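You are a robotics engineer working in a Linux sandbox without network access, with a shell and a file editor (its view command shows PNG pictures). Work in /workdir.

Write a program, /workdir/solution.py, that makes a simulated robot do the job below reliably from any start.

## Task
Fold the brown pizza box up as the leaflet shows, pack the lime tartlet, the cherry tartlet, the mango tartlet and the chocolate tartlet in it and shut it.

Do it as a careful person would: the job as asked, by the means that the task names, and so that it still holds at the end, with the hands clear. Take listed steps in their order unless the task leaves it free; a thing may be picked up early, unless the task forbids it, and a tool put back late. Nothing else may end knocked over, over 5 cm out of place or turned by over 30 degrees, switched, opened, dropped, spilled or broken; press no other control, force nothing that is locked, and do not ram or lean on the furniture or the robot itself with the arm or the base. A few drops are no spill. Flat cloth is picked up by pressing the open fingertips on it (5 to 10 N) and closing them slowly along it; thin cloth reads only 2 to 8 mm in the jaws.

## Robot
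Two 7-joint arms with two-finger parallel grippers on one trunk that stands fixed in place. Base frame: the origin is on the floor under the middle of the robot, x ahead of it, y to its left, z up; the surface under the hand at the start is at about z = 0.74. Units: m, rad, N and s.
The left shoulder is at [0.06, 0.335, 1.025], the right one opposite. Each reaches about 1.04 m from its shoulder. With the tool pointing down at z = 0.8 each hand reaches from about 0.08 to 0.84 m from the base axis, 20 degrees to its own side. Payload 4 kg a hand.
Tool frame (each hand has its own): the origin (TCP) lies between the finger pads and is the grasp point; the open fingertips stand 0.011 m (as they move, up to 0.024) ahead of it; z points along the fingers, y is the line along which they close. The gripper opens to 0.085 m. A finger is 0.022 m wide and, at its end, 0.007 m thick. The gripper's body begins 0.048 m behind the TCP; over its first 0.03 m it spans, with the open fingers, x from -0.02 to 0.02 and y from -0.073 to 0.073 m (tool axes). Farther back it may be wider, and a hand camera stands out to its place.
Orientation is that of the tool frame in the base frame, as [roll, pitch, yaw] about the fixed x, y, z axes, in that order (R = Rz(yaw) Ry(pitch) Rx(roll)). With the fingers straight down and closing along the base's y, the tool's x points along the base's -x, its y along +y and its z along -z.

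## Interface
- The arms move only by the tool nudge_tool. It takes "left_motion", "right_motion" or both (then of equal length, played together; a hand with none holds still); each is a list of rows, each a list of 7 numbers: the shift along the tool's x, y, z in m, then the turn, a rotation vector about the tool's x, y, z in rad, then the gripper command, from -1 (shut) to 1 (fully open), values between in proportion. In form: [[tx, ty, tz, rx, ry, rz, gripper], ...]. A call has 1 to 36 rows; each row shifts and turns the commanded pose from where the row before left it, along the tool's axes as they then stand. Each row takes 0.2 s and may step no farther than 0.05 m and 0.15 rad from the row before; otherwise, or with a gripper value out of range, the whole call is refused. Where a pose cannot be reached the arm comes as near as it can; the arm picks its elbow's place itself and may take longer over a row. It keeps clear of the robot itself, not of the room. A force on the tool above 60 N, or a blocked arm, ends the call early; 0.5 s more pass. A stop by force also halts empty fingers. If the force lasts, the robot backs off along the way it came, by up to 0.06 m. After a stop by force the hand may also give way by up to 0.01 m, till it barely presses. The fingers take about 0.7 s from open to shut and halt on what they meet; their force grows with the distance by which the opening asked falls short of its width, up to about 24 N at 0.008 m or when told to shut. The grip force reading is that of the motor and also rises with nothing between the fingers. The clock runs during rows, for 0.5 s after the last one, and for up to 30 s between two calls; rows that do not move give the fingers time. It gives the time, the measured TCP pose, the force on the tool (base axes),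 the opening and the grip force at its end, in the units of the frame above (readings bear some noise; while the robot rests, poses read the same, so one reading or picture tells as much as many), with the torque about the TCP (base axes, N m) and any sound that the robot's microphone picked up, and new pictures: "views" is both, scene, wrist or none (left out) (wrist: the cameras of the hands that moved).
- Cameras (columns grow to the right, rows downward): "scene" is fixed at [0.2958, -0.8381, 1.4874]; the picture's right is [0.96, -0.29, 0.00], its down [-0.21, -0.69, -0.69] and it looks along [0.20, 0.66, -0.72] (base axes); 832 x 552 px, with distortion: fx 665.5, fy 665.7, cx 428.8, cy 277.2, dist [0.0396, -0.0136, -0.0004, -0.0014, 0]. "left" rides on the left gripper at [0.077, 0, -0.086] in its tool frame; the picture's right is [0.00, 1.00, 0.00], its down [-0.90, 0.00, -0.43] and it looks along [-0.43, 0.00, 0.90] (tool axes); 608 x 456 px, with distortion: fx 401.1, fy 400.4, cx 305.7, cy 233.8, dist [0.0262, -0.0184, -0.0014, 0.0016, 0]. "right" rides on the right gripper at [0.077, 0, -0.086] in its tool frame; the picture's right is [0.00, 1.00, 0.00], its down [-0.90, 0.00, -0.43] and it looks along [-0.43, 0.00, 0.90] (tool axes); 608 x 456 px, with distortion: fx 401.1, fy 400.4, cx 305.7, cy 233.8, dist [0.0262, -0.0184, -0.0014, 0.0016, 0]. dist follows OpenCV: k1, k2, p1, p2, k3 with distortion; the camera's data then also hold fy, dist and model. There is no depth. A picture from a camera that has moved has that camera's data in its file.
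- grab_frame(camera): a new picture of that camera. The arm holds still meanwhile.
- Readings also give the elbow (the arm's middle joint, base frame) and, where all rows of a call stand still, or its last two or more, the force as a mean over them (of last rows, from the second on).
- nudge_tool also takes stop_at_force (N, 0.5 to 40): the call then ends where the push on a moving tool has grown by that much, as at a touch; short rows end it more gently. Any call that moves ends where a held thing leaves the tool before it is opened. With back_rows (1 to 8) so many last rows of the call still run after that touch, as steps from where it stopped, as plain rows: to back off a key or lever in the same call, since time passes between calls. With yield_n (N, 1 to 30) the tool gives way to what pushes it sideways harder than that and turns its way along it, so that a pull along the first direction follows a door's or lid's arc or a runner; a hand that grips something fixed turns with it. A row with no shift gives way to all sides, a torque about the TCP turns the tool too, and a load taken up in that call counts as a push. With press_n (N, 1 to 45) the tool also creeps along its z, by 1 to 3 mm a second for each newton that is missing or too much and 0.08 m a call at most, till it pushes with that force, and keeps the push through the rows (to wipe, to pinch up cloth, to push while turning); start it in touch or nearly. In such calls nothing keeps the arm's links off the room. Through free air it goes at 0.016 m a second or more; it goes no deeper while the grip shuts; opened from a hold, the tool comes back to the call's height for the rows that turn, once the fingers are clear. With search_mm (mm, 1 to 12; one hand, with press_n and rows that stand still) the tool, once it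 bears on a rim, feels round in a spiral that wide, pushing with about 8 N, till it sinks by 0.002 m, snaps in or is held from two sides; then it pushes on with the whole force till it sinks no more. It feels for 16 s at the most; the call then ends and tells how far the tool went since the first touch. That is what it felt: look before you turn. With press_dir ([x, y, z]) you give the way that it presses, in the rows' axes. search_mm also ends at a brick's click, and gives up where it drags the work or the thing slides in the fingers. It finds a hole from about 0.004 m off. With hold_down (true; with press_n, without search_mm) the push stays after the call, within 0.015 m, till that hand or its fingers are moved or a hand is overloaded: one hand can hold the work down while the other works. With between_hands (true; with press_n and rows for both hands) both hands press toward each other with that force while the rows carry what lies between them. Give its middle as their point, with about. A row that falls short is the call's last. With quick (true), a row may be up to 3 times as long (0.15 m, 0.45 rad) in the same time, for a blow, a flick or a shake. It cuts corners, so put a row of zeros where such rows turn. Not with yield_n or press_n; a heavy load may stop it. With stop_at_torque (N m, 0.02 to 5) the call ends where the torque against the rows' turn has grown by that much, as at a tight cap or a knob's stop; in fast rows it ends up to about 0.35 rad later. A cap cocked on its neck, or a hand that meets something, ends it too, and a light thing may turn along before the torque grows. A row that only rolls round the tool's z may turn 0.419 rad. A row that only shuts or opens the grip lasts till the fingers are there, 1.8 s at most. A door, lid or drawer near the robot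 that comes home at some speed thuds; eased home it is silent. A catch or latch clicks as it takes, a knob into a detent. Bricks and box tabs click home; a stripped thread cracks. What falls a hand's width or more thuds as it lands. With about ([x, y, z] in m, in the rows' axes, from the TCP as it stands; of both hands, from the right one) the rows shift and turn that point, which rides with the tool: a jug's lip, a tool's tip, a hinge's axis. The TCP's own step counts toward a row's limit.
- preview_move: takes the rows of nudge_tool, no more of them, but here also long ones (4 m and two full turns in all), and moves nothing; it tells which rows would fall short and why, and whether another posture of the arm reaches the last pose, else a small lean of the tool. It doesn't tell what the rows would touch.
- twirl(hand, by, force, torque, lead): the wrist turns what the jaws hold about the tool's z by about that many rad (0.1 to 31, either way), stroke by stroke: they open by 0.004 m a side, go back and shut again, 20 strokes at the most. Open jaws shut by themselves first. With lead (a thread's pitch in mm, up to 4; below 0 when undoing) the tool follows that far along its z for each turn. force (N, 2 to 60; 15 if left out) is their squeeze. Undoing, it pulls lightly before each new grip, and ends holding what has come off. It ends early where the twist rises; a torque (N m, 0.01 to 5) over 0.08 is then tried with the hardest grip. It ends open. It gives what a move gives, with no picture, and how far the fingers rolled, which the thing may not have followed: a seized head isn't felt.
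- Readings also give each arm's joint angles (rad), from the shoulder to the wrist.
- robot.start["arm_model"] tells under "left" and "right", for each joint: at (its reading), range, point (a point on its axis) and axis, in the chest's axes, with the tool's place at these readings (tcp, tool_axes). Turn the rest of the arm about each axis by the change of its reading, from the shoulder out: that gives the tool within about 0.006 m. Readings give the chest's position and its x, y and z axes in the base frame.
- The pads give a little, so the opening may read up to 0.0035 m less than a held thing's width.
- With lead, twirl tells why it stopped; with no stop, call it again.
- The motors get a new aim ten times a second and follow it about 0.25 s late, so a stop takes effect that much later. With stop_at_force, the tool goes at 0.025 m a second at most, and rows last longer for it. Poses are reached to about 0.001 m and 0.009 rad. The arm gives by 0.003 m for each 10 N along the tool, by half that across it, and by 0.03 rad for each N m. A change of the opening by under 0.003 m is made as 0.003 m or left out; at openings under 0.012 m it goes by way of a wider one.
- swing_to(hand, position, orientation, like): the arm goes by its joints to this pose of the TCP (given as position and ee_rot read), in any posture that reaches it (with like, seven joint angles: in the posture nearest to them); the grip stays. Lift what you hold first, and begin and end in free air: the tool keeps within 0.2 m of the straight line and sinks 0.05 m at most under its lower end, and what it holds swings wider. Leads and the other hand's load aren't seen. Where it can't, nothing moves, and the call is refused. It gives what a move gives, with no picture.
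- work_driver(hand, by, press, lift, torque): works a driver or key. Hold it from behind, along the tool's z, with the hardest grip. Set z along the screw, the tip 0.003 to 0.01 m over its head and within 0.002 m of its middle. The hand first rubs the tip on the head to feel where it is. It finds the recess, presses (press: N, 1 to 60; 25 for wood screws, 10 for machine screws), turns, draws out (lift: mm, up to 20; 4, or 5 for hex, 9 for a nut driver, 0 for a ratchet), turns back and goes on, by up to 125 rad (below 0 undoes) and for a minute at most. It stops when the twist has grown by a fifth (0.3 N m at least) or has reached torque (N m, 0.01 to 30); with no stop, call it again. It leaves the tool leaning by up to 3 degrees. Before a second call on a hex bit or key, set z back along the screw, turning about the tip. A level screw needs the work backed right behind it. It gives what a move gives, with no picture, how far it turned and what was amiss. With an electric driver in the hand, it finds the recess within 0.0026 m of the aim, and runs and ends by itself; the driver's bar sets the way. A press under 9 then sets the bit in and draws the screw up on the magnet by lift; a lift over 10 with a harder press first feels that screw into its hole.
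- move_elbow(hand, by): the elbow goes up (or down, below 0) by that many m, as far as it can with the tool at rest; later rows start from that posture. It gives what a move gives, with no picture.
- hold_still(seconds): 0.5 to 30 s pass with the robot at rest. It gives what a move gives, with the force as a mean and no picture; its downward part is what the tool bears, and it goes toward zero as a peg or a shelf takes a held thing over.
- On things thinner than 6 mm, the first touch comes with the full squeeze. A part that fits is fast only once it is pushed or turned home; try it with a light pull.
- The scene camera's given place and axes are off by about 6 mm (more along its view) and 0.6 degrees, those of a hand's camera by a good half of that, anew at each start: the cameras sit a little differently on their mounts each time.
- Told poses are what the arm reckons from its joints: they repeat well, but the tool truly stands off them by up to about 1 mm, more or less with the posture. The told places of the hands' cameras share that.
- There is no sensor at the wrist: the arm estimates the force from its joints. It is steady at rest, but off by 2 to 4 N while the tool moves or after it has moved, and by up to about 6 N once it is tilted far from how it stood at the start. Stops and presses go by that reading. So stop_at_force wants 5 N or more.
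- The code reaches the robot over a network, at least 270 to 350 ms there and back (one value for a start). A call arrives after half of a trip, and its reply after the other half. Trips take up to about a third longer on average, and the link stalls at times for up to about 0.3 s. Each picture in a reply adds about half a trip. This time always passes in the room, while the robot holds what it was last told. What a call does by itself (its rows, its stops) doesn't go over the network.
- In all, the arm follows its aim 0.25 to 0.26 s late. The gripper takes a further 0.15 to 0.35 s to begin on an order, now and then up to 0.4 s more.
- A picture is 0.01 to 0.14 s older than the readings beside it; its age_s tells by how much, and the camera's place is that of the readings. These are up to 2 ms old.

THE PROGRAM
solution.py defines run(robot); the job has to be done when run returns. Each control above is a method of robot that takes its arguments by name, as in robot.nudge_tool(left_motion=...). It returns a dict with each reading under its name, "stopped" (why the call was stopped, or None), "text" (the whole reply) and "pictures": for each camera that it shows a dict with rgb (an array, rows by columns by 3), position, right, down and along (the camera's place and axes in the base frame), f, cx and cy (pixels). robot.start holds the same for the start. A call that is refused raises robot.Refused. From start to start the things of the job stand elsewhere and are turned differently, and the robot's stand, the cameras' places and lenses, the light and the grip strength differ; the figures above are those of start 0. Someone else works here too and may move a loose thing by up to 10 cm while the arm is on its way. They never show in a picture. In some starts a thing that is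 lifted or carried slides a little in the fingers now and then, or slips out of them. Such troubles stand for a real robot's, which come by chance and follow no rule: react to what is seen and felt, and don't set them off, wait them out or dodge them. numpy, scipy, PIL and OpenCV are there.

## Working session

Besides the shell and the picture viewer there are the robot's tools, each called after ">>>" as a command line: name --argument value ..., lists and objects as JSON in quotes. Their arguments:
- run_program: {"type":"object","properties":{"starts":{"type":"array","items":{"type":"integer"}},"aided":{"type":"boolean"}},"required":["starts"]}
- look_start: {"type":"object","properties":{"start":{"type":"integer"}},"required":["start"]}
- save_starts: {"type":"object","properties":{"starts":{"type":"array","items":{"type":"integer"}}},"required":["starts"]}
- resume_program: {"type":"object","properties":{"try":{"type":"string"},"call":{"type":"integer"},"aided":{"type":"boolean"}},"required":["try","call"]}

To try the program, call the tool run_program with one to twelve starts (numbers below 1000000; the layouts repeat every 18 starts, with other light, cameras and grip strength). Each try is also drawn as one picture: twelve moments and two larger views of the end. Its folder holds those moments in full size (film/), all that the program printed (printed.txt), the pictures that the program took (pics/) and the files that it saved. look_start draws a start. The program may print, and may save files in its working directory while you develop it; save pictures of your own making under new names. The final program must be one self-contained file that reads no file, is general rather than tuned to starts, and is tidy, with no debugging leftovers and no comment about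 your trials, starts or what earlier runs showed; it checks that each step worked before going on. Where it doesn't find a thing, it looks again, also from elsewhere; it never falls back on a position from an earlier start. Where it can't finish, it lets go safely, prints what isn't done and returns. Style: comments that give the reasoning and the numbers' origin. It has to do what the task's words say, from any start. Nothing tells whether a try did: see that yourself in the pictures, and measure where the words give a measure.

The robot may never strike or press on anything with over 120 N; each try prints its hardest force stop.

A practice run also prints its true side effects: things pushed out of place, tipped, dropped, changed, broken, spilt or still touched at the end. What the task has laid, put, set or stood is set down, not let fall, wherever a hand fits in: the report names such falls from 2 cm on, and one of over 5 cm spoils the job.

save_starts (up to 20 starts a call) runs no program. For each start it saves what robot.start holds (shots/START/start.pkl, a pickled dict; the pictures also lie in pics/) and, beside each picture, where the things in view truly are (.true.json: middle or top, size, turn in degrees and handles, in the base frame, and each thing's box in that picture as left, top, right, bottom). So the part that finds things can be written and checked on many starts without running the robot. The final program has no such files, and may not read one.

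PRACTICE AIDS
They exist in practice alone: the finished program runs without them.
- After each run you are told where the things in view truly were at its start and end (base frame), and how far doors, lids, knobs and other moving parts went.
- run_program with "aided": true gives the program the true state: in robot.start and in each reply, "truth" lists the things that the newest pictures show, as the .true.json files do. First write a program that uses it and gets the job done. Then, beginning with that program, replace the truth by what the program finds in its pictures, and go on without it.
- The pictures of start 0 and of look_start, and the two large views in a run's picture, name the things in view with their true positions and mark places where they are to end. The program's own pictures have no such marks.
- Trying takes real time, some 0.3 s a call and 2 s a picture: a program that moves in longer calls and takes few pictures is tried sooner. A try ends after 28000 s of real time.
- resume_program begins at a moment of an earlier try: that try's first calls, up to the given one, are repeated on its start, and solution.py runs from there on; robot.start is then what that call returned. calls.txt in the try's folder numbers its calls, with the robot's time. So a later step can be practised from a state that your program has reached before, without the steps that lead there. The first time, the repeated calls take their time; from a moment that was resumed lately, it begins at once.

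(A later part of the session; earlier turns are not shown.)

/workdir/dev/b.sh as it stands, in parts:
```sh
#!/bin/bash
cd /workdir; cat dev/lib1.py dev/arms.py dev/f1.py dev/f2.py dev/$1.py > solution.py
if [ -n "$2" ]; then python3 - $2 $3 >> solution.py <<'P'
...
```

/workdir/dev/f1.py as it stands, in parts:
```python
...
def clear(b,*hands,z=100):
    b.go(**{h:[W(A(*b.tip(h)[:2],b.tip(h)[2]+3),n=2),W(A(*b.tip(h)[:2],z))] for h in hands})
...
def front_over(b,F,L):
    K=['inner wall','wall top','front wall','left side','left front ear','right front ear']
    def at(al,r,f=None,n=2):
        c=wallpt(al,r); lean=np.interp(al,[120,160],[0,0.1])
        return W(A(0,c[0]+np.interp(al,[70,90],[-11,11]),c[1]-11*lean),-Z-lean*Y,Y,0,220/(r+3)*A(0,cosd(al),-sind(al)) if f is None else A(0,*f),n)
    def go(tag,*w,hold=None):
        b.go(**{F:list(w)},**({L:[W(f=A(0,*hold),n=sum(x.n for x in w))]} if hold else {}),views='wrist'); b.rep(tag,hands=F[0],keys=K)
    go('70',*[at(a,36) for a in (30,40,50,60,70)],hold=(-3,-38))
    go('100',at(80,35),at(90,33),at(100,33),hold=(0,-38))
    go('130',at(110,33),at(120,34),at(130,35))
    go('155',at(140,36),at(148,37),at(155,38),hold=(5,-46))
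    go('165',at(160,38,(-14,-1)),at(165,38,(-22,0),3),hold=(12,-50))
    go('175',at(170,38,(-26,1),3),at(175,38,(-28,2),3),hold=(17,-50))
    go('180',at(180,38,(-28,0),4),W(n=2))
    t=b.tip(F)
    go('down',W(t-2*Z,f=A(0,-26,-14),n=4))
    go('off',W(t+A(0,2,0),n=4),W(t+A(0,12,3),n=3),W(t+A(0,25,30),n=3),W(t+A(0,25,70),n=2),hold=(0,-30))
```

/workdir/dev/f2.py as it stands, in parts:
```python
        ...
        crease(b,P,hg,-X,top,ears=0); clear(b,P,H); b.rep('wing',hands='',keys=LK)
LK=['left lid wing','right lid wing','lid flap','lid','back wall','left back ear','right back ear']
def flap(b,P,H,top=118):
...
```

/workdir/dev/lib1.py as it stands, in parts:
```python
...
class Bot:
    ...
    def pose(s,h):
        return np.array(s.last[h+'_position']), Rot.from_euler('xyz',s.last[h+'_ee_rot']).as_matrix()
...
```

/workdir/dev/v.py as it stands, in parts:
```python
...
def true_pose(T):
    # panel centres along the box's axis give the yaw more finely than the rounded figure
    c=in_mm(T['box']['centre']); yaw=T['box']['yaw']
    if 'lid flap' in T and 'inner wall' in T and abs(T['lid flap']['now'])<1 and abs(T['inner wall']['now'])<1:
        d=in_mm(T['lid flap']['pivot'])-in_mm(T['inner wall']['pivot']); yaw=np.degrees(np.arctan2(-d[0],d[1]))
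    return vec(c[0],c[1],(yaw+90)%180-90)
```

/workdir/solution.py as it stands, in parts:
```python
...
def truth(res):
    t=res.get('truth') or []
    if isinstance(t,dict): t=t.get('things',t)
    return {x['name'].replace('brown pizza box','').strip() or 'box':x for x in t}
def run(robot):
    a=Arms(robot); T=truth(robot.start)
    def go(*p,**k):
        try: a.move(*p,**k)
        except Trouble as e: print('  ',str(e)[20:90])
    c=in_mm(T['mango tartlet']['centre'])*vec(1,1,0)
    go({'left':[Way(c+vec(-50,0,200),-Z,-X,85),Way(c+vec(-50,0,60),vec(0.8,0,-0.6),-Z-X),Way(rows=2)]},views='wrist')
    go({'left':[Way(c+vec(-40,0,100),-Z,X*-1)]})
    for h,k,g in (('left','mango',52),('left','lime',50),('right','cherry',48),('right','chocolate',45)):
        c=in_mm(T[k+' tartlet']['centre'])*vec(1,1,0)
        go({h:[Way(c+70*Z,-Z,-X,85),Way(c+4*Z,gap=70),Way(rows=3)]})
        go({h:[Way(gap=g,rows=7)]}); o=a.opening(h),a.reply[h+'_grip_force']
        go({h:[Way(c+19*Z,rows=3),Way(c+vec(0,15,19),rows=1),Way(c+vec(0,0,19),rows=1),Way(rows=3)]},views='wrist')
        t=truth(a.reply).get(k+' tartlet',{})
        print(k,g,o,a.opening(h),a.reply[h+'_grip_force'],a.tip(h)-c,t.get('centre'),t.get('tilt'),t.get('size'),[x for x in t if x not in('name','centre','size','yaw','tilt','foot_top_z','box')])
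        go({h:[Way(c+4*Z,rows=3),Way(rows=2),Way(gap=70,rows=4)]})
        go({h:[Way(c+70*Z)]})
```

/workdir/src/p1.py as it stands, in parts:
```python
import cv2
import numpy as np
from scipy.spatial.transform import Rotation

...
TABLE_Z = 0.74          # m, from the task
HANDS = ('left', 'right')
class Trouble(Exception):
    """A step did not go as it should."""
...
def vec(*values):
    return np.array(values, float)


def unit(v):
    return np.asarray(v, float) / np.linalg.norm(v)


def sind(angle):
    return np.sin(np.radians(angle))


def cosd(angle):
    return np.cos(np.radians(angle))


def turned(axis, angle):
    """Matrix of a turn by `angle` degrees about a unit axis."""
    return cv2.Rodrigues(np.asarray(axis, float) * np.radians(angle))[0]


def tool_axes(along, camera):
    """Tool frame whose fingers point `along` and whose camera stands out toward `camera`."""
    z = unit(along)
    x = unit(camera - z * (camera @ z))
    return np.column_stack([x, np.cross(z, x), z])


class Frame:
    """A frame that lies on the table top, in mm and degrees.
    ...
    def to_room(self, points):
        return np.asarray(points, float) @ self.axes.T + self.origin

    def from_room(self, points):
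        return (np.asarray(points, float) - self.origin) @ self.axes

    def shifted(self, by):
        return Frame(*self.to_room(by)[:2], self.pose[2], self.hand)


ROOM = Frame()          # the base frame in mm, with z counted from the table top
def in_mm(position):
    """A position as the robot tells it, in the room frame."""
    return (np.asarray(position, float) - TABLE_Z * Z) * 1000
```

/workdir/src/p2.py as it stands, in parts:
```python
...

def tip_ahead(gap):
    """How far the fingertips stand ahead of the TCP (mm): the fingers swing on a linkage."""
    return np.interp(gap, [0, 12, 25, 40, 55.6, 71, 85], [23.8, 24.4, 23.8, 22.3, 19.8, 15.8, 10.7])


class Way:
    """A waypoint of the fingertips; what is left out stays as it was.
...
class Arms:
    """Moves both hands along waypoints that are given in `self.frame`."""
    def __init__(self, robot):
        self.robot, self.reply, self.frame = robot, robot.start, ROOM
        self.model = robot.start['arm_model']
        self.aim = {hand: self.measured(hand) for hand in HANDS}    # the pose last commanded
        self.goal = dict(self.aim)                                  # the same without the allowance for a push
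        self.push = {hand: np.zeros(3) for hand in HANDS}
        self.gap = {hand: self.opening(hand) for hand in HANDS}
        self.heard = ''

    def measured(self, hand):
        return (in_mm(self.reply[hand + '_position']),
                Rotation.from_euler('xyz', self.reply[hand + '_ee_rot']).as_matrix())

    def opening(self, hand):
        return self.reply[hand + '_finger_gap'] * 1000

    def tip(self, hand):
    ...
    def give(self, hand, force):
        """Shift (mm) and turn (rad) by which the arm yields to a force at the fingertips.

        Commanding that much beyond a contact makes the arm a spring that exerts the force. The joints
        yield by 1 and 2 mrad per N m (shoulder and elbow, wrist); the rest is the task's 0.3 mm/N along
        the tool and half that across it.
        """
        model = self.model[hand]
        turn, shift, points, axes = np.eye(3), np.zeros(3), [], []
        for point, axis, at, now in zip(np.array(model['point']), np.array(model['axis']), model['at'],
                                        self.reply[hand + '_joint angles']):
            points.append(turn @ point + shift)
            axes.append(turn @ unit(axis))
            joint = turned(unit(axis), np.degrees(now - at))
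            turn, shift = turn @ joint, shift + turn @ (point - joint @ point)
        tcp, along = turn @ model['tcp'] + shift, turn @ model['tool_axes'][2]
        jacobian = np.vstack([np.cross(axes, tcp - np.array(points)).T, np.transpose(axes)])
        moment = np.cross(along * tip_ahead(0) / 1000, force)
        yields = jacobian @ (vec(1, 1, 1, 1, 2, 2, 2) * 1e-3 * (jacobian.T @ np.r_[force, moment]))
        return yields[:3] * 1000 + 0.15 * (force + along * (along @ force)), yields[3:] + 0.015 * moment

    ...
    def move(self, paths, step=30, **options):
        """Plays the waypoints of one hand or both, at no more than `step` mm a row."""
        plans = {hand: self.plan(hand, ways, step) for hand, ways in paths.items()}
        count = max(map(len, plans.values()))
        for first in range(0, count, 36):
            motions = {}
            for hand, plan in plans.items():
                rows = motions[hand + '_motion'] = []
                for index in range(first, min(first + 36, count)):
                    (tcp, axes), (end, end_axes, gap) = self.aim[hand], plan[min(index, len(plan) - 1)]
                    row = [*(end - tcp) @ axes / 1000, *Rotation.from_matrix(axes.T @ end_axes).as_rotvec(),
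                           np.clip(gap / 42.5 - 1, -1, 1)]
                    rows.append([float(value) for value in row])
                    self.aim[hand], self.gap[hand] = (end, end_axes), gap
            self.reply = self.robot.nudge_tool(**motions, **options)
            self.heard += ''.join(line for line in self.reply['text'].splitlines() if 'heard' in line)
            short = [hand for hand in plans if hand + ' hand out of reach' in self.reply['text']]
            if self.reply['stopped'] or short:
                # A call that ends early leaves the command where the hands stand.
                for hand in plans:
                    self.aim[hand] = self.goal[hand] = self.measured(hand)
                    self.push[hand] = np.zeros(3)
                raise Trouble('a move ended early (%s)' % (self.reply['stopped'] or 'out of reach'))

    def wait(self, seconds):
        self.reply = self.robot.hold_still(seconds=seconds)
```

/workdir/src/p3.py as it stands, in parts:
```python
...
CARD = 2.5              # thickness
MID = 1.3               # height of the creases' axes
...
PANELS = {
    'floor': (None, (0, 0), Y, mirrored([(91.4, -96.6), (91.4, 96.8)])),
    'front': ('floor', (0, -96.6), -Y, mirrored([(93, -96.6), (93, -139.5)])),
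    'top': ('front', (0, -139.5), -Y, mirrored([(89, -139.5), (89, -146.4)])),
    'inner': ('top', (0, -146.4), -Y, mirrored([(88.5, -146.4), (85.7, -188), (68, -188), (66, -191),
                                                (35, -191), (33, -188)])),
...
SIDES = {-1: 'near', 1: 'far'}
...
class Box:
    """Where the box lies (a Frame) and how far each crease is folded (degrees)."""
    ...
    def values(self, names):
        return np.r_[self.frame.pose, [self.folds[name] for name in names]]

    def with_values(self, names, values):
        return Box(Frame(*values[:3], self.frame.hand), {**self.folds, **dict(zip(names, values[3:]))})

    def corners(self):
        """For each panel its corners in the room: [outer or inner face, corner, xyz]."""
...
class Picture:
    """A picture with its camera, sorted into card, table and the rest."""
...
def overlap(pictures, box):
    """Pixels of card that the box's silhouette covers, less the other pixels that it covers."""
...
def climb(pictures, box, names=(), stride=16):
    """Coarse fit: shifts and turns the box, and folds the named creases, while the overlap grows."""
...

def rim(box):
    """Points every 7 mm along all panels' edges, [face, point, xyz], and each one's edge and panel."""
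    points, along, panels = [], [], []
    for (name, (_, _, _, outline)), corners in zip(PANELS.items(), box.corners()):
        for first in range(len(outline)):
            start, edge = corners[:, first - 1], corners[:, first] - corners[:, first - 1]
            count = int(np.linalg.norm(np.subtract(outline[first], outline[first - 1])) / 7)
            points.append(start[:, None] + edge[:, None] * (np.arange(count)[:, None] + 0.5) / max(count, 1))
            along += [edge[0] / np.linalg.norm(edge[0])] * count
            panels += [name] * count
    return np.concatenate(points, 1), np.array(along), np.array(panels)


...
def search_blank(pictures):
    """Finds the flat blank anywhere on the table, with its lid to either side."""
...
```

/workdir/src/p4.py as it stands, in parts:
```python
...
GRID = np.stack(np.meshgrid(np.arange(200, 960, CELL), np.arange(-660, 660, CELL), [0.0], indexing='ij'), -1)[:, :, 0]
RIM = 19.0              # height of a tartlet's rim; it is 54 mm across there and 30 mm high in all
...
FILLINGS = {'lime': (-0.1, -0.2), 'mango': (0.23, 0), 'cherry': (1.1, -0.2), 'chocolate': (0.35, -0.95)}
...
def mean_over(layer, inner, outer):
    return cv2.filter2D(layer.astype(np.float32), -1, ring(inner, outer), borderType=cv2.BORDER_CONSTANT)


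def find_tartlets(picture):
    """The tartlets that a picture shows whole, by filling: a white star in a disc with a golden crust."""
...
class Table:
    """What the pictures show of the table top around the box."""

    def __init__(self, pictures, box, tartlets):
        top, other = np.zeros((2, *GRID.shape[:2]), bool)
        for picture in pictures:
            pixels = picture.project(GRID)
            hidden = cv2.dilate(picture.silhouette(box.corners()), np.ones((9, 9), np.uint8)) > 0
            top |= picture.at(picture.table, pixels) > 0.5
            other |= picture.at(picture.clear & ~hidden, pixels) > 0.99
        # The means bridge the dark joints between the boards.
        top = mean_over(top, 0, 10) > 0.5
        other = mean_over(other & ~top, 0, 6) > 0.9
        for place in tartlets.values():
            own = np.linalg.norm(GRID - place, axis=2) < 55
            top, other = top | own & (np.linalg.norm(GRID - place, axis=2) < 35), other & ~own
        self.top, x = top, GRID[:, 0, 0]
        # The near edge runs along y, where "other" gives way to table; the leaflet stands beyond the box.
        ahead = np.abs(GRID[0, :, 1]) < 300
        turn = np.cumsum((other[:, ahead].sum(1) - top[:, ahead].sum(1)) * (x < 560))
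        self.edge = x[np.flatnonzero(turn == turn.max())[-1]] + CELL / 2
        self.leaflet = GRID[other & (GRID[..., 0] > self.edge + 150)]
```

View /tmp/m1.png

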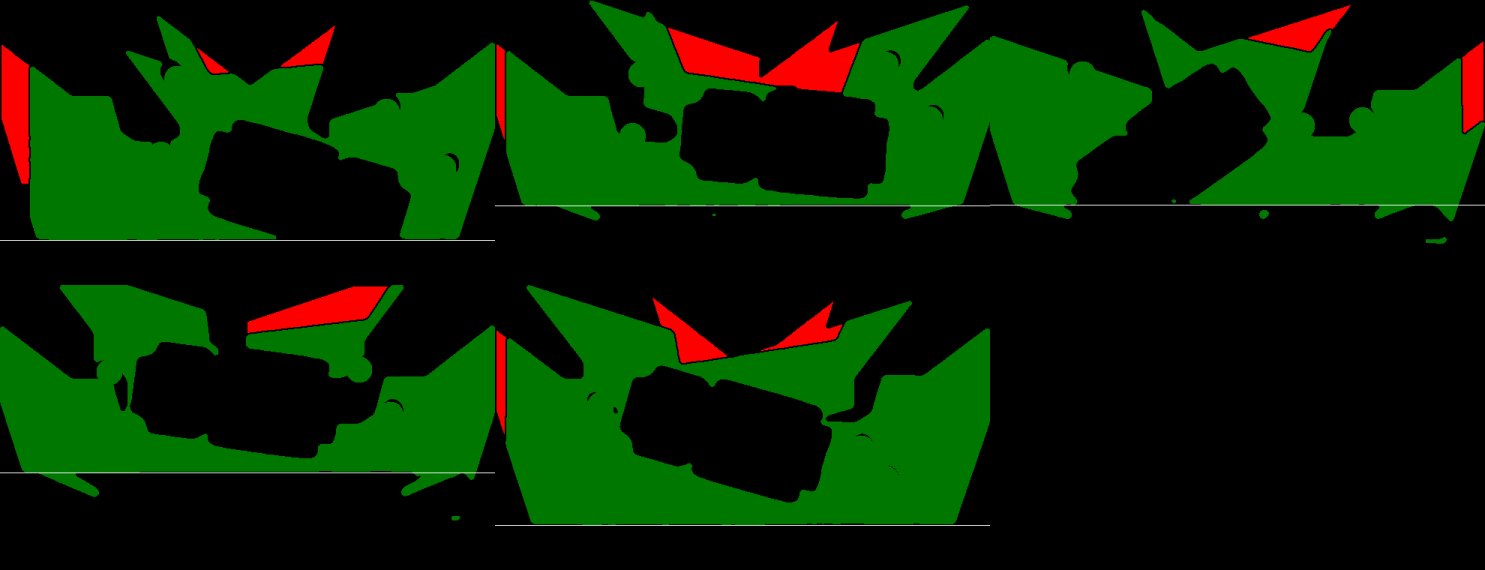

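```bash
cd /workdir; python3 - <<'E'
s=open('src/p2.py').read()
s=s.replace('''                # A call that ends early leaves the command where the hands stand.
                for hand in plans:
                    self.aim[hand] = self.goal[hand] = self.measured(hand)
                    self.push[hand] = np.zeros(3)
                raise''','''                self.forget_aim()
                raise''')
s=s.replace('''        self.aim = {hand: self.measured(hand) for hand in HANDS}    # the pose last commanded
        self.goal = dict(self.aim)                                  # the same without the allowance for a push
        self.push = {hand: np.zeros(3) for hand in HANDS}
        self.gap = {hand: self.opening(hand) for hand in HANDS}
        self.heard = ''
''','''        self.gap = {hand: self.opening(hand) for hand in HANDS}
        self.heard = ''
        self.forget_aim()

    def forget_aim(self):
        """At the start, and after a call that ends early, the command is where the hands stand."""
        self.aim = {hand: self.measured(hand) for hand in HANDS}    # the pose last commanded
        self.goal = dict(self.aim)                                  # the same without the allowance for a push
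        self.push = {hand: np.zeros(3) for hand in HANDS}
''')
s=s.rstrip('\n')+'''

    def swing(self, hand, tip):
        """Brings a hand, pointing down, to a place by its joints, in the posture that leaves its wrist free to turn."""
        self.reply = self.robot.swing_to(hand=hand, position=list((tip + tip_ahead(0) * Z) / 1000 + TABLE_Z * Z),
                                         orientation=[np.pi, 0, np.pi], like=POSTURE)
        self.forget_aim()

    def overreach(self, hand, tip, along=-Z):
        """By how much (a level vector) the wrist would stand too far from the shoulder."""
        arm = self.frame.to_room(tip) - WRIST * unit(self.frame.axes @ along) - SHOULDERS[hand]
        level = arm * vec(1, 1, 0)
        return max(np.linalg.norm(level) - np.sqrt(max(REACH ** 2 - arm[2] ** 2, 0)), 0) * unit(level) @ self.frame.axes

    def nearest(self, hand, tip, along=-Z):
        """The place nearest to `tip`, at its height, that the hand can reach."""
        return tip - self.overreach(hand, tip, along)

    def withdraw(self, height):
        """Draws both hands back along their fingers, the way they came, until they are that high."""
        paths = {}
        for hand in HANDS:
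            tip, along = self.tip(hand), self.measured(hand)[1][:, 2] @ self.frame.axes
            back = np.clip((height - tip[2]) / max(-along[2], 0.1), 0, 150)
            paths[hand] = [Way(tip - min(back, 4) * along, rows=2), Way(self.nearest(hand, tip - back * along, along))]
        self.move(paths)

'''
s=s.replace('''def tip_ahead(gap):''','''SHOULDERS = {'left': vec(60, 335, 285), 'right': vec(60, -335, 285)}
WRIST = 333             # from the fingertips back to the wrist's middle
REACH = 690             # from shoulder to wrist; the arm is straight at 735 and jerks near that
POSTURE = [-0.5, 0.2, -0.9, 1.5, 0.1, 1.5, 2.7]     # elbow out; the last joint has room for a quarter turn


def tip_ahead(gap):''')
open('src/p2.py','w').write(s)

s=open('src/p3.py').read()
s=s.replace('''def rim(box):''','''def scan(pictures, box, name):
    """Tries all angles of a crease; the expected one stays unless another is clearly better."""
    tries = [box.with_values([name], np.r_[box.frame.pose, angle]) for angle in range(0, 121, 6)]
    best = max(tries, key=lambda other: overlap(pictures, other))
    return best if overlap(pictures, best) > overlap(pictures, box) + 150 else box


def rim(box):''')
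open('src/p3.py','w').write(s)

s=open('src/p4.py').read()
s=s.replace('''            own = np.linalg.norm(GRID - place, axis=2) < 55
            top, other = top | own & (np.linalg.norm(GRID - place, axis=2) < 35), other & ~own
''','''            distance = np.linalg.norm(GRID - place, axis=2)
            top, other = top | (distance < 45), other & (distance > 55)
''')
open('src/p4.py','w').write(s)
E
cat > src/p5.py <<'E'

# --------------------------------------------------------------------------- paths of a finger on the card

# The shut fingers act as one peg. Its tip reaches 11 mm to the camera's side and the opposite one
# (the narrow sides), and 7 mm, higher up 12.5 mm, to the flat sides. Card yields at about 0.22 N m a
# crease, bends back by 15 degrees without a trace, and keeps 0.6 of a fold that is held for 8 s.
CREASE_MOMENT = 220     # N mm
KEPT = 0.6


class Fold:
    """A flat panel that a narrow side of the peg folds up by its free edge."""

    def __init__(self, crease, out, length, camera, lift):
        self.crease, self.out, self.length = vec(*crease, MID), out, length
        self.camera, self.lift = camera, lift      # lift: the force (N) at the edge that folds the panel

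    def radial(self, angle):
        return cosd(angle) * self.out + sind(angle) * Z

    def normal(self, angle):
        return -sind(angle) * self.out + cosd(angle) * Z

    def angle_at(self, rise):
        return np.degrees(np.arcsin(rise / self.length))

    def way(self, angle, push=None, rows=1, depth=0, lean=0, off=0):
        """The peg, leaning outward, against the panel at that angle, its tip `depth` past the edge."""
        along = -Z * cosd(lean) - self.out * sind(lean)
        edge = self.crease + self.length * self.radial(angle) - MID * self.normal(angle) + off * self.out
        corner = edge + depth * (along if angle + lean < 90 else -self.radial(angle))
        return Way(corner - 11 * self.normal(90 - lean), along, self.camera, 0, push, rows)

    def angle_under(self, tip, lean):
        """The angle of the panel on which the leaning peg's corner rests."""
        arm = tip + 11 * self.normal(90 - lean) - self.crease
        return np.degrees(np.arctan2(arm[2], arm @ self.out) + MID / np.hypot(arm[2], arm @ self.out))


def holding(place, lean, push):
    """Waypoints above the card, and from there down onto it, for the hand that holds the box."""
    along = unit(-Z - lean)
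    axes = tool_axes(along, -X)
    tip = vec(*place, CARD + 11 * abs(axes[2, 0]) + 5 * abs(axes[2, 1]))
    return [Way(vec(*place, 100), along, -X, 0), Way(tip + 8 * Z)], [Way(tip, rows=2), Way(push=push, rows=3)]


def around_ear(across, end, angle):
    """The upright peg on an ear's outer face, 36 mm from its crease and low down, where the side stays upright."""
    radial = cosd(angle) * end * Y - sind(angle) * across * X
    normal = -sind(angle) * end * Y - cosd(angle) * across * X
    peg = vec(11, 9, 0) * np.clip(4 * normal, -1, 1)
    return Way(vec(93 * across, 93.3 * end, 6.5) + 36 * radial - MID * normal - peg, -Z, -X, 0)


def over_front(angle, radius, push=None, rows=2):
    """The peg on the inner wall, `angle` from upright, as that rolls over the standing front wall.

    The two creases of the wall's top share the turn unevenly; `top` is the first one's measured part.
    """
    top = np.interp(angle, [0, 90, 130, 150, 165, 180], [0, 66, 88, 93, 85, 70])
    radial, normal = vec(0, sind(angle), cosd(angle)), vec(0, cosd(angle), -sind(angle))
    touch = vec(0, -96.6, 44.2) + 6.9 * vec(0, sind(top), cosd(top)) + radius * radial - MID * normal
    lean = np.interp(angle, [120, 160], [0, 0.1])
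    push = CREASE_MOMENT / (radius + 3) * normal if push is None else vec(0, *push)
    return Way(touch + vec(0, np.interp(angle, [70, 90], [-11, 11]), -11 * lean), -Z - lean * Y, Y, 0, push, rows)


def lid_axes(slope):
    """Along the lid, and out of its inner face, when it has come that far from lying flat."""
    return vec(0, cosd(slope), sind(slope)), vec(0, -sind(slope), cosd(slope))


def lid_point(back, lid, distance):
    """A point on the lid's middle line and mid thickness, that far from its crease."""
    return vec(0, 96.8, MID) + 43 * lid_axes(back)[0] + distance * lid_axes(back + lid)[0]


def on_lid(back, lid, distance, lean, force=None, drag=0.0, rows=1):
    """The peg, leaning away from the box, with its tip against the lid's outer face."""
    along, inward = lid_axes(back + lid)
    if force is None:
        force = CREASE_MOMENT / (distance + np.interp(back, [80, 90], [30, 0]))
    # As the lid comes over, the touch wanders from the peg's bulge to its tip's far corner.
    peg = np.interp(back + lid + lean - 90, [0, 35, 80, 100], [12.5, 7, 7, -7]) * vec(0, -cosd(lean), sind(lean))
    return Way(lid_point(back, lid, distance) - MID * inward - peg, vec(0, -sind(lean), -cosd(lean)), -X, 0,
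               force * (inward + drag * along), rows)


def on_flap(slope, flap, rest, off=0, rows=2):
    """The peg's narrow side against the flap of the closing lid, 23 mm from its crease."""
    radial, inward = lid_axes(slope + flap)
    touch = lid_point(90, slope - 90, 182.9) + 23 * radial - (MID + off) * inward
    return Way(touch - 11 * lid_axes(20)[0], -lid_axes(20)[1], Y, 0, inward * np.interp(flap, [rest, 100], [0, 6]), rows)

E
cat > src/p6.py <<'E'

# --------------------------------------------------------------------------- the job

# Where a finger comes down beside the blank to take hold of an edge (box frame).
BITE_SPOTS = vec((-153, 0, 0), (153, 0, 0), (-141, 243, 0), (141, 243, 0), (0, -209, 0), (0, 376, 0))
# Where the tartlets go: room for the fingers all round, and for the wings and the flap along the walls.
SLOTS = [vec(36, 40, CARD), vec(-36, 40, CARD), vec(36, -34, CARD), vec(-36, -34, CARD)]
# Places of the fingertips (x, y to the hand's own side, z) from which the cameras look outward for tartlets.
LOOKOUTS = [(600, 330, 350), (600, 150, 330), (440, 420, 330), (440, 150, 330)]


class Job:
    """The steps of the job. Each one starts from a fresh look and ends with one that checks it."""

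    def __init__(self, robot):
        self.arms = Arms(robot)
        self.mounts = {hand: np.zeros(6) for hand in HANDS}
        self.box = self.table = None
        self.front = self.rear = None       # the hands on the front wall's side and on the lid's side
        self.tartlets = {}                  # where each was last seen, in the room
        self.extra = dict.fromkeys(PANELS, 0)       # how much farther a crease has to be folded on another try

    # ------------------------------------------------------------------ seeing

    def shoot(self, paths):
        """Moves, comes to rest and takes a picture with each hand that moved."""
        self.arms.move({hand: ways + [Way()] for hand, ways in paths.items()}, step=45, views='wrist')
        pictures = [Picture(self.arms.reply['pictures'][hand], self.mounts[hand], self.arms.gap[hand] < 5)
                    for hand in paths]
        for picture in pictures:
            self.tartlets.update(find_tartlets(picture))
        return pictures

    def headroom(self):
        return max(np.concatenate(self.box.corners(), 1)[..., 2].max() + 40, 110)

    def rise(self, hand):
        """A waypoint straight above the hand that clears the box."""
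        tip, along = self.arms.tip(hand), self.arms.measured(hand)[1][:, 2] @ self.arms.frame.axes
        return Way(self.arms.nearest(hand, vec(*tip[:2], max(tip[2], self.headroom())), along))

    def shoot_box(self):
        """One camera above the tray and one above the lid, each looking toward its end of the box."""
        self.arms.frame = upright = Frame(hand=self.box.frame.hand)
        standing = self.headroom() > 150
        paths = {}
        for hand, end, eye in ((self.front, -1, (0, -20 if standing else 15, 230)),
                               (self.rear, 1, (0, 130, 320) if standing else (0, 185, 230))):
            tip = upright.from_room(self.box.frame.to_room(eye)) + end * 77 * Y
            paths[hand] = [self.rise(hand), Way(self.arms.nearest(hand, tip), -Z, -end * Y, 0)]
        return self.shoot(paths)

    def look(self, **expected):
        """Finds the box anew and measures the named creases, which should stand at about the given angles."""
        expected = {name.replace('_', ' '): angle for name, angle in expected.items()}
        box, names = Box(self.box.frame, {**self.box.folds, **expected}), list(expected)
        self.box = box
        pictures = self.shoot_box()
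        for moved in (False, True):
            if moved:
                # It isn't where it was: fit coarsely, and look again from right above the new place.
                self.box = box = climb(pictures, self.box, stride=32)[0]
                pictures = self.shoot_box()
            for name in names:
                box = scan(pictures, box, name)
            box, share = refine(pictures, box, names)
            if share > 0.7:
                self.box, self.arms.frame = box, box.frame
                return
        raise Trouble('the box does not look as it should')

    def look_out(self, names):
        """Looks around from one place after another until the named tartlets have been seen."""
        self.arms.frame, pictures = ROOM, []
        for name in names:
            self.tartlets.pop(name, None)
        for x, y, z in LOOKOUTS:
            pictures += self.shoot({hand: [self.rise(hand), Way(vec(x, side * y, z), -Z, -side * Y, 0)]
                                    for hand, side in zip(HANDS, (1, -1))})
            if all(name in self.tartlets for name in names):
                return pictures
        pictures += self.shoot_box()
        missing = [name for name in names if name not in self.tartlets]
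        if missing:
            raise Trouble('not in sight: the %s tartlet' % missing[0])
        return pictures

    def survey(self):
        """Finds the blank, the tartlets, the table's edge and the leaflet, and calibrates the hand cameras."""
        self.arms.frame, paths = ROOM, {}
        for hand, side in zip(HANDS, (1, -1)):
            paths[hand] = [Way(vec(420, side * 230, 350), -Z, -X, 0)]
            if np.abs(np.subtract(self.arms.reply[hand + '_joint angles'], POSTURE)).max() > 2:
                self.arms.swing(hand, paths[hand][0].tip)
        first = self.shoot(paths)
        self.box = search_blank(first)
        self.front, self.rear = HANDS[::-1] if self.box.frame.hand > 0 else HANDS
        # Between the two views each hand makes a quarter turn, which tells its camera's offset from the box's.
        second = self.shoot_box()
        for mount in self.mounts.values():
            mount[:] = 0
        self.box, share = refine(first + second, refine(first + second, self.box)[0], calibrate=True)
        if share < 0.85:
            raise Trouble('the blank was not found')
        around = self.look_out([name for name in FILLINGS if name not in self.tartlets])
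        self.table = Table(second + around, self.box, self.tartlets)

    # ------------------------------------------------------------------ handling a tartlet

    def grasp_for(self, name, hand, lean):
        """The fingers' direction and the camera's side for taking a tartlet where it stands (room frame).

        The hand leans toward the robot if it has to reach far, and turns if a finger would have no room.
        """
        place, walls = self.tartlets[name], rim(self.box)[0][0]
        walls = walls[(walls[:, 2] > 6) & (walls[:, 2] < 120), :2]
        others = [spot[:2] for other, spot in self.tartlets.items() if other != name]

        def room(camera):
            fingers = place[:2] + np.outer([-41, 41], np.cross(Z, camera)[:2])
            return min([20, *(np.linalg.norm(fingers - spot, axis=1).min() - 27 for spot in others),
                        np.linalg.norm(fingers[:, None] - walls, axis=2).min(initial=20)])

        side = 1 if hand == 'left' else -1
        camera = max((turned(Z, side * yaw) @ -X for yaw in (0, 30, -30, 60, 90)), key=room)
        while lean < 35 and self.arms.overreach(hand, place + 60 * Z, -Z * cosd(lean) - camera * sind(lean)).any():
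            lean += 5
        return -Z * cosd(lean) - camera * sind(lean), camera

    @staticmethod
    def grip_offset(along):
        """From a tartlet's foot to the fingertips that hold it by the rim, 4 mm clear of the ground."""
        return RIM * Z + along * (RIM - 4 - 11 * np.hypot(*along[:2])) / -along[2]

    def pick(self, name, hand, lean=0):
        """Takes a tartlet by its rim; returns the fingers' direction."""
        arms = self.arms
        arms.frame, other = ROOM, HANDS[hand == 'left']
        arms.move({other: [self.rise(other), Way(vec(430, 430 if other == 'left' else -430, 260), -Z, -X)]}, step=45)
        for _ in range(4):
            place, (along, camera) = self.tartlets[name], self.grasp_for(name, hand, lean)
            offset = self.grip_offset(along)
            ways = [Way(place + offset + 60 * Z, along, camera, 85)]
            if np.linalg.norm(arms.tip(hand) - ways[0].tip) > 40:
                over = arms.nearest(hand, place + offset + self.headroom() * Z, along)
                ways = [self.rise(hand), Way(over, along, camera, 85)] + ways
            # It may have been moved while the hand was on its way, so the last look is from right above it.
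            seen = find_tartlets(self.shoot({hand: ways})[0]).get(name)
            if seen is None:
                arms.move({hand: [self.rise(hand)]})
                self.look_out([name])
                raise Trouble('the %s tartlet was not where it had been' % name)
            if np.linalg.norm(seen - place) < 15:
                break
        arms.move({hand: [Way(seen + offset + 48 * Z, gap=70, rows=3)]})
        arms.move({hand: [Way(seen + offset + self.ground(seen) * Z)]}, stop_at_force=8)
        # Asked for 49 mm the jaws stop at 50 to 52 and press with 3 to 5 N, under the 7 N that leave a dent.
        for _ in range(2):
            try:
                arms.move({hand: [Way(gap=49, rows=5)]})
                break
            except Trouble:
                pass        # the first touch is at times taken for a lost grip
        if arms.opening(hand) < 49.7 and arms.reply[hand + '_grip_force'] < 1.5:
            raise Trouble('the %s tartlet is not in the fingers' % name)
        return along, camera

    def ground(self, place):
        """The height of what lies under a place: card or the table."""
        x, y, _ = self.box.frame.from_room(place)
        flat = self.box.folds['back'] < 10
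        return CARD if abs(x) < 91 and -97 < y < (323 if flat else 97) else 0

    def carry(self, name, hand, grasp, route):
        """Carries the held tartlet's foot along (room place, fingers' direction) pairs and sets it down."""
        arms, (along, camera) = self.arms, grasp
        route = [(vec(*self.tartlets[name][:2], route[0][0][2]), along)] + route
        ways = [Way(place + self.grip_offset(direction), direction, camera, rows=2) for place, direction in route]
        try:
            arms.move({hand: ways[:-1]}, step=25)
            if arms.opening(hand) < 49.5 and arms.reply[hand + '_grip_force'] < 1:
                raise Trouble('the %s tartlet slipped out' % name)
            arms.move({hand: [Way(ways[-1].tip + 6 * Z), Way(ways[-1].tip, rows=3), Way()]}, step=15)
        finally:
            # Also after a stop: a tartlet that is still held is lowered until it stands, never let fall.
            self.let_go(name, hand)

    def let_go(self, name, hand):
        arms = self.arms
        offset = self.grip_offset(arms.measured(hand)[1][:, 2])
        place = (arms.tip(hand) - offset) * vec(1, 1, 0)
        down = place + offset + self.ground(place) * Z
        if arms.opening(hand) > 49.5 and arms.tip(hand)[2] > down[2] + 3:
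            with suppress(Trouble):
                arms.move({hand: [Way(down)]}, stop_at_force=6)
        self.tartlets[name] = place
        arms.move({hand: [Way(gap=63, rows=4), Way(arms.tip(hand) + 10 * Z, rows=2), Way(arms.tip(hand) + 65 * Z)]})

    def carry_height(self, name, places):
        """A tartlet goes just above the table, so that a slip does no harm, unless another is in the way."""
        line = np.vstack([np.linspace(start[:2], end[:2], 30) for start, end in zip(places, places[1:])])
        near = any(np.linalg.norm(line - spot[:2], axis=1).min() < 82
                   for other, spot in self.tartlets.items() if other != name)
        return 38 if near else 10

    def make_room(self, frames, margin):
        """Sets aside any tartlet that the box, going through these places, or the fingers at its edges would hit."""
        outline = np.vstack([rim(Box(frame, self.box.folds))[0][0, ::3, :2] for frame in frames])
        spots = frames[-1].to_room(BITE_SPOTS)[:, :2]

        def clearance(places):
            return np.minimum(KDTree(outline).query(places[..., :2])[0] - 32, KDTree(spots).query(places[..., :2])[0] - 48)

        for name in FILLINGS:
            if clearance(self.tartlets[name]) >= margin:
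                continue
            hand = 'left' if self.tartlets[name][1] > 0 else 'right'
            self.arms.frame = ROOM
            free = GRID[::3, ::3][mean_over(self.table.top, 0, 45)[::3, ::3] > 0.98]
            free = free[(clearance(free) > margin + 15) & (np.abs(free[:, 1]) < 540)]
            for other, place in self.tartlets.items():
                free = free[np.linalg.norm(free - place, axis=1) > (100 if other != name else 0)]
            free = [place for place in free[np.argsort(np.linalg.norm(free - self.tartlets[name], axis=1))]
                    if place[0] > 370 and not self.arms.overreach(hand, place + 60 * Z).any()]
            if not free:
                raise Trouble('no room to set the %s tartlet aside' % name)
            grasp = self.pick(name, hand)
            height = self.carry_height(name, [self.tartlets[name], free[0]])
            self.carry(name, hand, grasp, [(free[0] + height * Z, grasp[0]), (free[0], grasp[0])])
            self.look()

    # ------------------------------------------------------------------ placing the box

    def slide_box(self, lowest, highest):
        """Slides the box square in front of the robot, its floor's middle between these x.

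        Two fingertips press on the card and draw it along. They slip on it as it slips on the table:
        it follows 0.7 of a shift and 0.4 of a turn, so it takes some strokes with a look after each.
        """
        arms, side = self.arms, self.box.frame.hand
        for _ in range(10):
            frame = self.box.frame
            x, y, yaw = frame.pose
            if lowest <= x <= highest and -120 <= side * y <= -60 and abs(yaw) < 1.5:
                return
            inset = min((highest - lowest) / 2, 15)
            goal = Frame(np.clip(x, lowest + inset, highest - inset), side * np.clip(side * y, -105, -75), 0, side)
            self.make_room([Frame(*pose, side) for pose in np.linspace(frame.pose, goal.pose, 9)[1:]], 8)
            if self.box.frame is not frame:
                continue
            arms.frame, middle = ROOM, frame.to_room((0, 100, 0))
            shift = goal.to_room((0, 100, 0)) - middle
            grips = {self.front: frame.to_room((0, -30, CARD)), self.rear: frame.to_room((0, 235, CARD))}
            turns = {hand: np.radians(-yaw) * np.cross(Z, grip - middle) for hand, grip in grips.items()}
            slips = {hand: shift * (1 / 0.7 - 1) + turns[hand] * (1 / 0.4 - 1) for hand in HANDS}
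            part = min(1, 90 / max(np.linalg.norm(slip) for slip in slips.values()))
            down, along_card, up = {}, {}, {}
            for hand in HANDS:
                stroke = part * (shift + turns[hand] + slips[hand])
                start = grips[hand] - part * slips[hand] / 2
                start[0] = max(start[0], self.table.edge + 20)
                along = unit(max((arms.overreach(hand, tip) for tip in (start, start + stroke)), key=np.linalg.norm)
                             - WRIST * Z)
                start[2] += 11 * np.hypot(*along[:2])
                above = arms.nearest(hand, start + 90 * Z, along)
                down[hand] = [Way(above, along, -X, 0), Way(start + 10 * Z), Way(start, rows=2), Way(push=-12 * Z, rows=2)]
                along_card[hand] = [Way(start + stroke, push=6 * unit(stroke) - 12 * Z, rows=14), Way(rows=2)]
                up[hand] = [Way(start + stroke, push=-8 * Z), Way(start + stroke + 6 * Z, rows=2)]
            arms.move(down)
            arms.move({hand: along_card[hand] + up[hand] for hand in HANDS})
            self.look()
        raise Trouble('the box does not slide into place')

    def place_blank(self):
        """Both arms must reach all edges, and a finger needs 30 mm between the far edge and the leaflet."""
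        leaflet, edge = self.table.leaflet, self.table.edge
        beside = np.abs(leaflet[:, 1] * self.box.frame.hand - 10) < 260
        highest = min(562, leaflet[beside, 0].min(initial=1000) - 182)
        lowest = max(edge + 150, min(490, highest - 20))
        if lowest > highest - 10:
            # The table's edge must not lie where a finger feels for the card: let the near edges overhang instead.
            lowest, highest = edge + 101, edge + 111
        self.slide_box(lowest, highest)
        self.make_room([self.box.frame], 4)

    # ------------------------------------------------------------------ folding

    def approach(self, paths):
        """Brings both hands in from their own ends of the box, so that they don't meet on the way."""
        apart = max(0, 230 - (paths[self.rear][0].tip[1] - paths[self.front][0].tip[1])) / 2
        first = {}
        for hand, end in ((self.front, -1), (self.rear, 1)):
            way = paths[hand][0]
            first[hand] = [Way(self.arms.nearest(hand, way.tip + vec(0, end * apart, 20), way.along),
                               way.along, way.camera, way.gap)]
        self.arms.move(first, step=45)
        self.arms.move(paths)

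    def leave(self):
        """Lifts both hands off the box and draws them apart."""
        tips = {hand: self.arms.tip(hand) for hand in HANDS}
        apart = max(0, 230 - (tips[self.rear][1] - tips[self.front][1])) / 2
        paths = {}
        for hand, end in ((self.front, -1), (self.rear, 1)):
            above = self.rise(hand)
            paths[hand] = [Way(tips[hand] + 3 * Z, rows=2), above, Way(above.tip + end * apart * Y)]
        self.arms.move(paths)

    def bite(self, hand, fold, squeeze, rises):
        """Lifts a panel that lies flat on the table, where no finger gets under it.

        The peg presses against the card's edge and takes it up by friction, first a little and then far
        enough for the crease to keep 12 degrees. Each touch also measures where the edge is.
        """
        arms, out = self.arms, fold.out

        def lifting(angle):
            return (-squeeze * np.interp(angle, [15, 35], [1, 0.8]) * fold.radial(angle)
                    + fold.lift * min(1, 0.13 + 0.095 * angle) * fold.normal(angle))

        for rise in rises:
            # A light push on the table keeps the tip as low as it can be.
            arms.move({hand: [fold.way(0, -4 * Z, 2, off=3), Way(rows=2), fold.way(0, -4 * Z),
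                              Way(push=-squeeze * out - 3 * Z, rows=3), Way(rows=2)]})
            miss = (arms.tip(hand) - fold.way(0).tip) @ out
            if abs(miss) > 6 or arms.force(hand) @ out > -0.35 * squeeze:
                raise Trouble('the edge is not where it was seen')
            arms.frame = arms.frame.shifted(miss * out)
            angles = fold.angle_at(np.r_[0, 0, np.arange(1, min(rise, 6)), np.arange(6, rise, 2), rise])
            arms.move({hand: [fold.way(0, -squeeze * out - 3 * Z, 2)] + [fold.way(a, lifting(a)) for a in angles]})
            if arms.force(hand) @ out > -0.3 * squeeze:
                raise Trouble('the finger slipped off the edge')
            # Card that snaps back loses its set, so it is eased down.
            back = np.linspace(1, 0.35, 5)[1:] * angles[-1]
            arms.move({hand: [fold.way(a, -0.7 * squeeze * fold.radial(a)) for a in back] + [fold.way(back[-1], None, 3, off=4)]})

    def push_up(self, hand, fold, start, top, lean, ears=0.0):
        """Folds a panel that stands `start` degrees off the table on to `top`; returns the force's course."""
        depth = min(fold.length * sind(start) - 1.5, 12)

        def push(angle):
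            lift = fold.lift * min(1, 0.2 + (angle - start) / 25)
            if angle < 40:      # the edge is still carried by friction
                inward = min(2 + 1.85 * fold.lift, 1.1 * fold.lift / sind(angle))
                return -inward * fold.out + Z * (lift - inward * sind(angle)) / cosd(angle)
            if angle < 90:
                return -fold.out * lift / sind(angle)
            return (lift + ears * max(0, angle - 131)) * fold.normal(angle)

        angles = [*np.arange(start, 45, 3), *np.arange(max(start, 48), top, 6), top, top, top]
        self.arms.move({hand: [fold.way(start, None, 2, depth, off=4), Way(rows=2), fold.way(start, push(start), 3, depth)]
                        + [fold.way(a, push(a), 1, np.interp(a, [12, 50, 70], [depth, 12, 9]), np.interp(a, [50, top], [0, lean]))
                           for a in angles]})
        return push

    def start_fold(self, name, fold, pusher, holder, hold, squeeze=21, rise=25):
        """Holds the box and gets the peg under a panel's edge; returns the angle from which to push on."""
        arms, start = self.arms, self.box.folds[name]
        self.make_room([self.box.frame], 0)
        outside = fold.way(0, off=7) if start < 11 else fold.way(start, off=10)
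        self.approach({holder: hold[0], pusher: [Way(vec(*outside.tip[:2], 100), -Z, fold.camera, 0), Way(outside.tip + 8 * Z)]})
        if start >= 11:
            arms.move({holder: hold[1]})
            return start
        arms.move({holder: hold[1], pusher: [fold.way(0, -4 * Z, 3, off=5)]})
        self.bite(pusher, fold, squeeze, (3, rise))
        return 12 * 43 / max(fold.length, 43) ** 0.9 / 43 ** 0.1 if False else (12 if fold.length < 50 else 8)

    def crease(self, name, fold, pusher, holder, hold, top, least, ears=0.0):
        """Folds a panel past its place, to `top`, so that it springs back to at least `least`."""
        if self.box.folds[name] >= least:
            return
        arms, lean, top = self.arms, 12, min(top + self.extra[name], 165)
        start = self.start_fold(name, fold, pusher, holder, hold, rise=25 if fold.length > 40 else 20)
        aim = top - 3
        push = self.push_up(pusher, fold, start, aim, lean, ears)
        for _ in range(3):
            short = top - fold.angle_under(arms.tip(pusher), lean)
            if short < 1:
                break
            aim += short
            arms.move({pusher: [fold.way(aim, push(top), 2, 9, lean), Way(rows=2)]})
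        arms.wait(8)
        arms.move({pusher: [fold.way(a, fold.lift * fold.normal(a) * max(0, (a / top - KEPT) / (1 - KEPT)), 1, 9,
                                     np.interp(a, [50, top], [0, lean])) for a in np.arange(top, KEPT * top - 15, -8)]})
        self.leave()
        self.look(**{name: KEPT * top})
        if self.box.folds[name] < least:
            if self.box.folds[name] > least - 20:
                self.extra[name] += (least + 3 - self.box.folds[name]) / KEPT
            raise Trouble('the %s stands at %.0f degrees' % (name, self.box.folds[name]))

    def crease_across(self, name, across, y, half_width, length, **angles):
        """A side or a wing. The arm on that end of the box reaches farther, so it takes the far place of the two.

        The other hand holds the card down in line with the push and leans out of the pusher's way.
        """
        own, other = (self.rear, self.front) if y > 100 else (self.front, self.rear)
        pusher, holder = (own, other) if across > 0 else (other, own)
        hold = holding((-40 * across, y), (-0.42 if across > 0 else 0.15) * X, vec(8 * across, 0, -36))
        self.crease(name, Fold((across * half_width, y), across * X, length, -X, 6), pusher, holder, hold, **angles)

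    def fold_side(self, across):
        # Sides that lean out leave the front wall without a stop; past 92 degrees their ears catch on the floor.
        self.crease_across(SIDES[across] + ' side', across, 0, 91.4, 43.3, top=145, least=82, ears=0.6)

    def fold_wing(self, across):
        # Wings that lean in a little find their own way inside the walls as the lid comes down.
        self.crease_across(SIDES[across] + ' wing', across, 243, 87, 35.5, top=156, least=89)

    def fold_flap(self):
        # Left short of square, the flap later presses against the front wall, and that keeps the lid shut.
        self.crease('flap', Fold((0, 322.7), Y, 35, -Y, 6), self.rear, self.front,
                    holding((0, 175), -0.4 * Y, vec(0, 8, -36)), top=112, least=56)

    def fold_ears(self, end):
        arms, top = self.arms, 146
        pusher, holder = (self.front, self.rear) if end < 0 else (self.rear, self.front)
        names = {across: '%s %s ear' % (word, 'front' if end < 0 else 'back') for across, word in SIDES.items()}
        hold = holding((0, -125 * end), -0.3 * end * Y, -15 * Z)
        self.approach({holder: hold[0] + hold[1], pusher: [Way(vec(0, 130 * end, 100), -Z, -X, 0)]})
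        for across in [across for across, name in names.items() if self.box.folds[name] < 60]:
            start = around_ear(across, end, -42)
            arms.move({pusher: [Way(start.tip + 70 * Z), start]
                       + [around_ear(across, end, a) for a in [*range(-30, top, 10), top]]})
            arms.wait(4)
            back = [around_ear(across, end, a) for a in np.arange(top, KEPT * top - 20, -12)]
            arms.move({pusher: back + [Way(back[-1].tip + 70 * Z)]})
        self.leave()
        self.look(**dict.fromkeys(names.values(), 83), near_side=84, far_side=84)
        if min(self.box.folds[name] for name in names.values()) < 60:
            raise Trouble('an ear still stands out')

    def fold_front(self):
        """Raises the front wall and, without letting go, rolls the inner wall over the ears until its tabs click."""
        arms, pusher, holder = self.arms, self.front, self.rear
        fold = Fold((0, -96.6), -Y, 91.4, Y, 3)
        start = self.start_fold('front', fold, pusher, holder, holding((0, 80), 0.6 * Y, vec(0, -4, -36)), squeeze=12, rise=40)
        self.push_up(pusher, fold, start, 97, 0)
        arms.heard = ''
        # The holder bears down harder as the tabs scrape over the floor, which takes up to 27 N.
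        for hold, ways in (((-3, -38), [over_front(a, 36) for a in (30, 40, 50, 60, 70)]),
                           ((0, -38), [over_front(80, 35), over_front(90, 33), over_front(100, 33)]),
                           ((0, -38), [over_front(110, 33), over_front(120, 34), over_front(130, 35)]),
                           ((5, -46), [over_front(140, 36), over_front(148, 37), over_front(155, 38)]),
                           ((12, -50), [over_front(160, 38, (-14, -1)), over_front(165, 38, (-22, 0), 3)]),
                           ((17, -50), [over_front(170, 38, (-26, 1), 3), over_front(175, 38, (-28, 2), 3)]),
                           ((17, -50), [over_front(180, 38, (-28, 0), 4), Way(rows=2)])):
            arms.move({pusher: ways, holder: [Way(push=vec(0, *hold), rows=sum(way.rows for way in ways))]})
        tip = arms.tip(pusher)
        arms.move({pusher: [Way(tip - 2 * Z, push=vec(0, -26, -14), rows=4)]})
        arms.move({pusher: [Way(tip + 2 * Y, rows=4), Way(tip + vec(0, 12, 3), rows=3), Way(tip + vec(0, 25, 30), rows=3),
                            Way(tip + vec(0, 25, 70), rows=2)], holder: [Way(push=-30 * Z, rows=12)]})
        self.leave()
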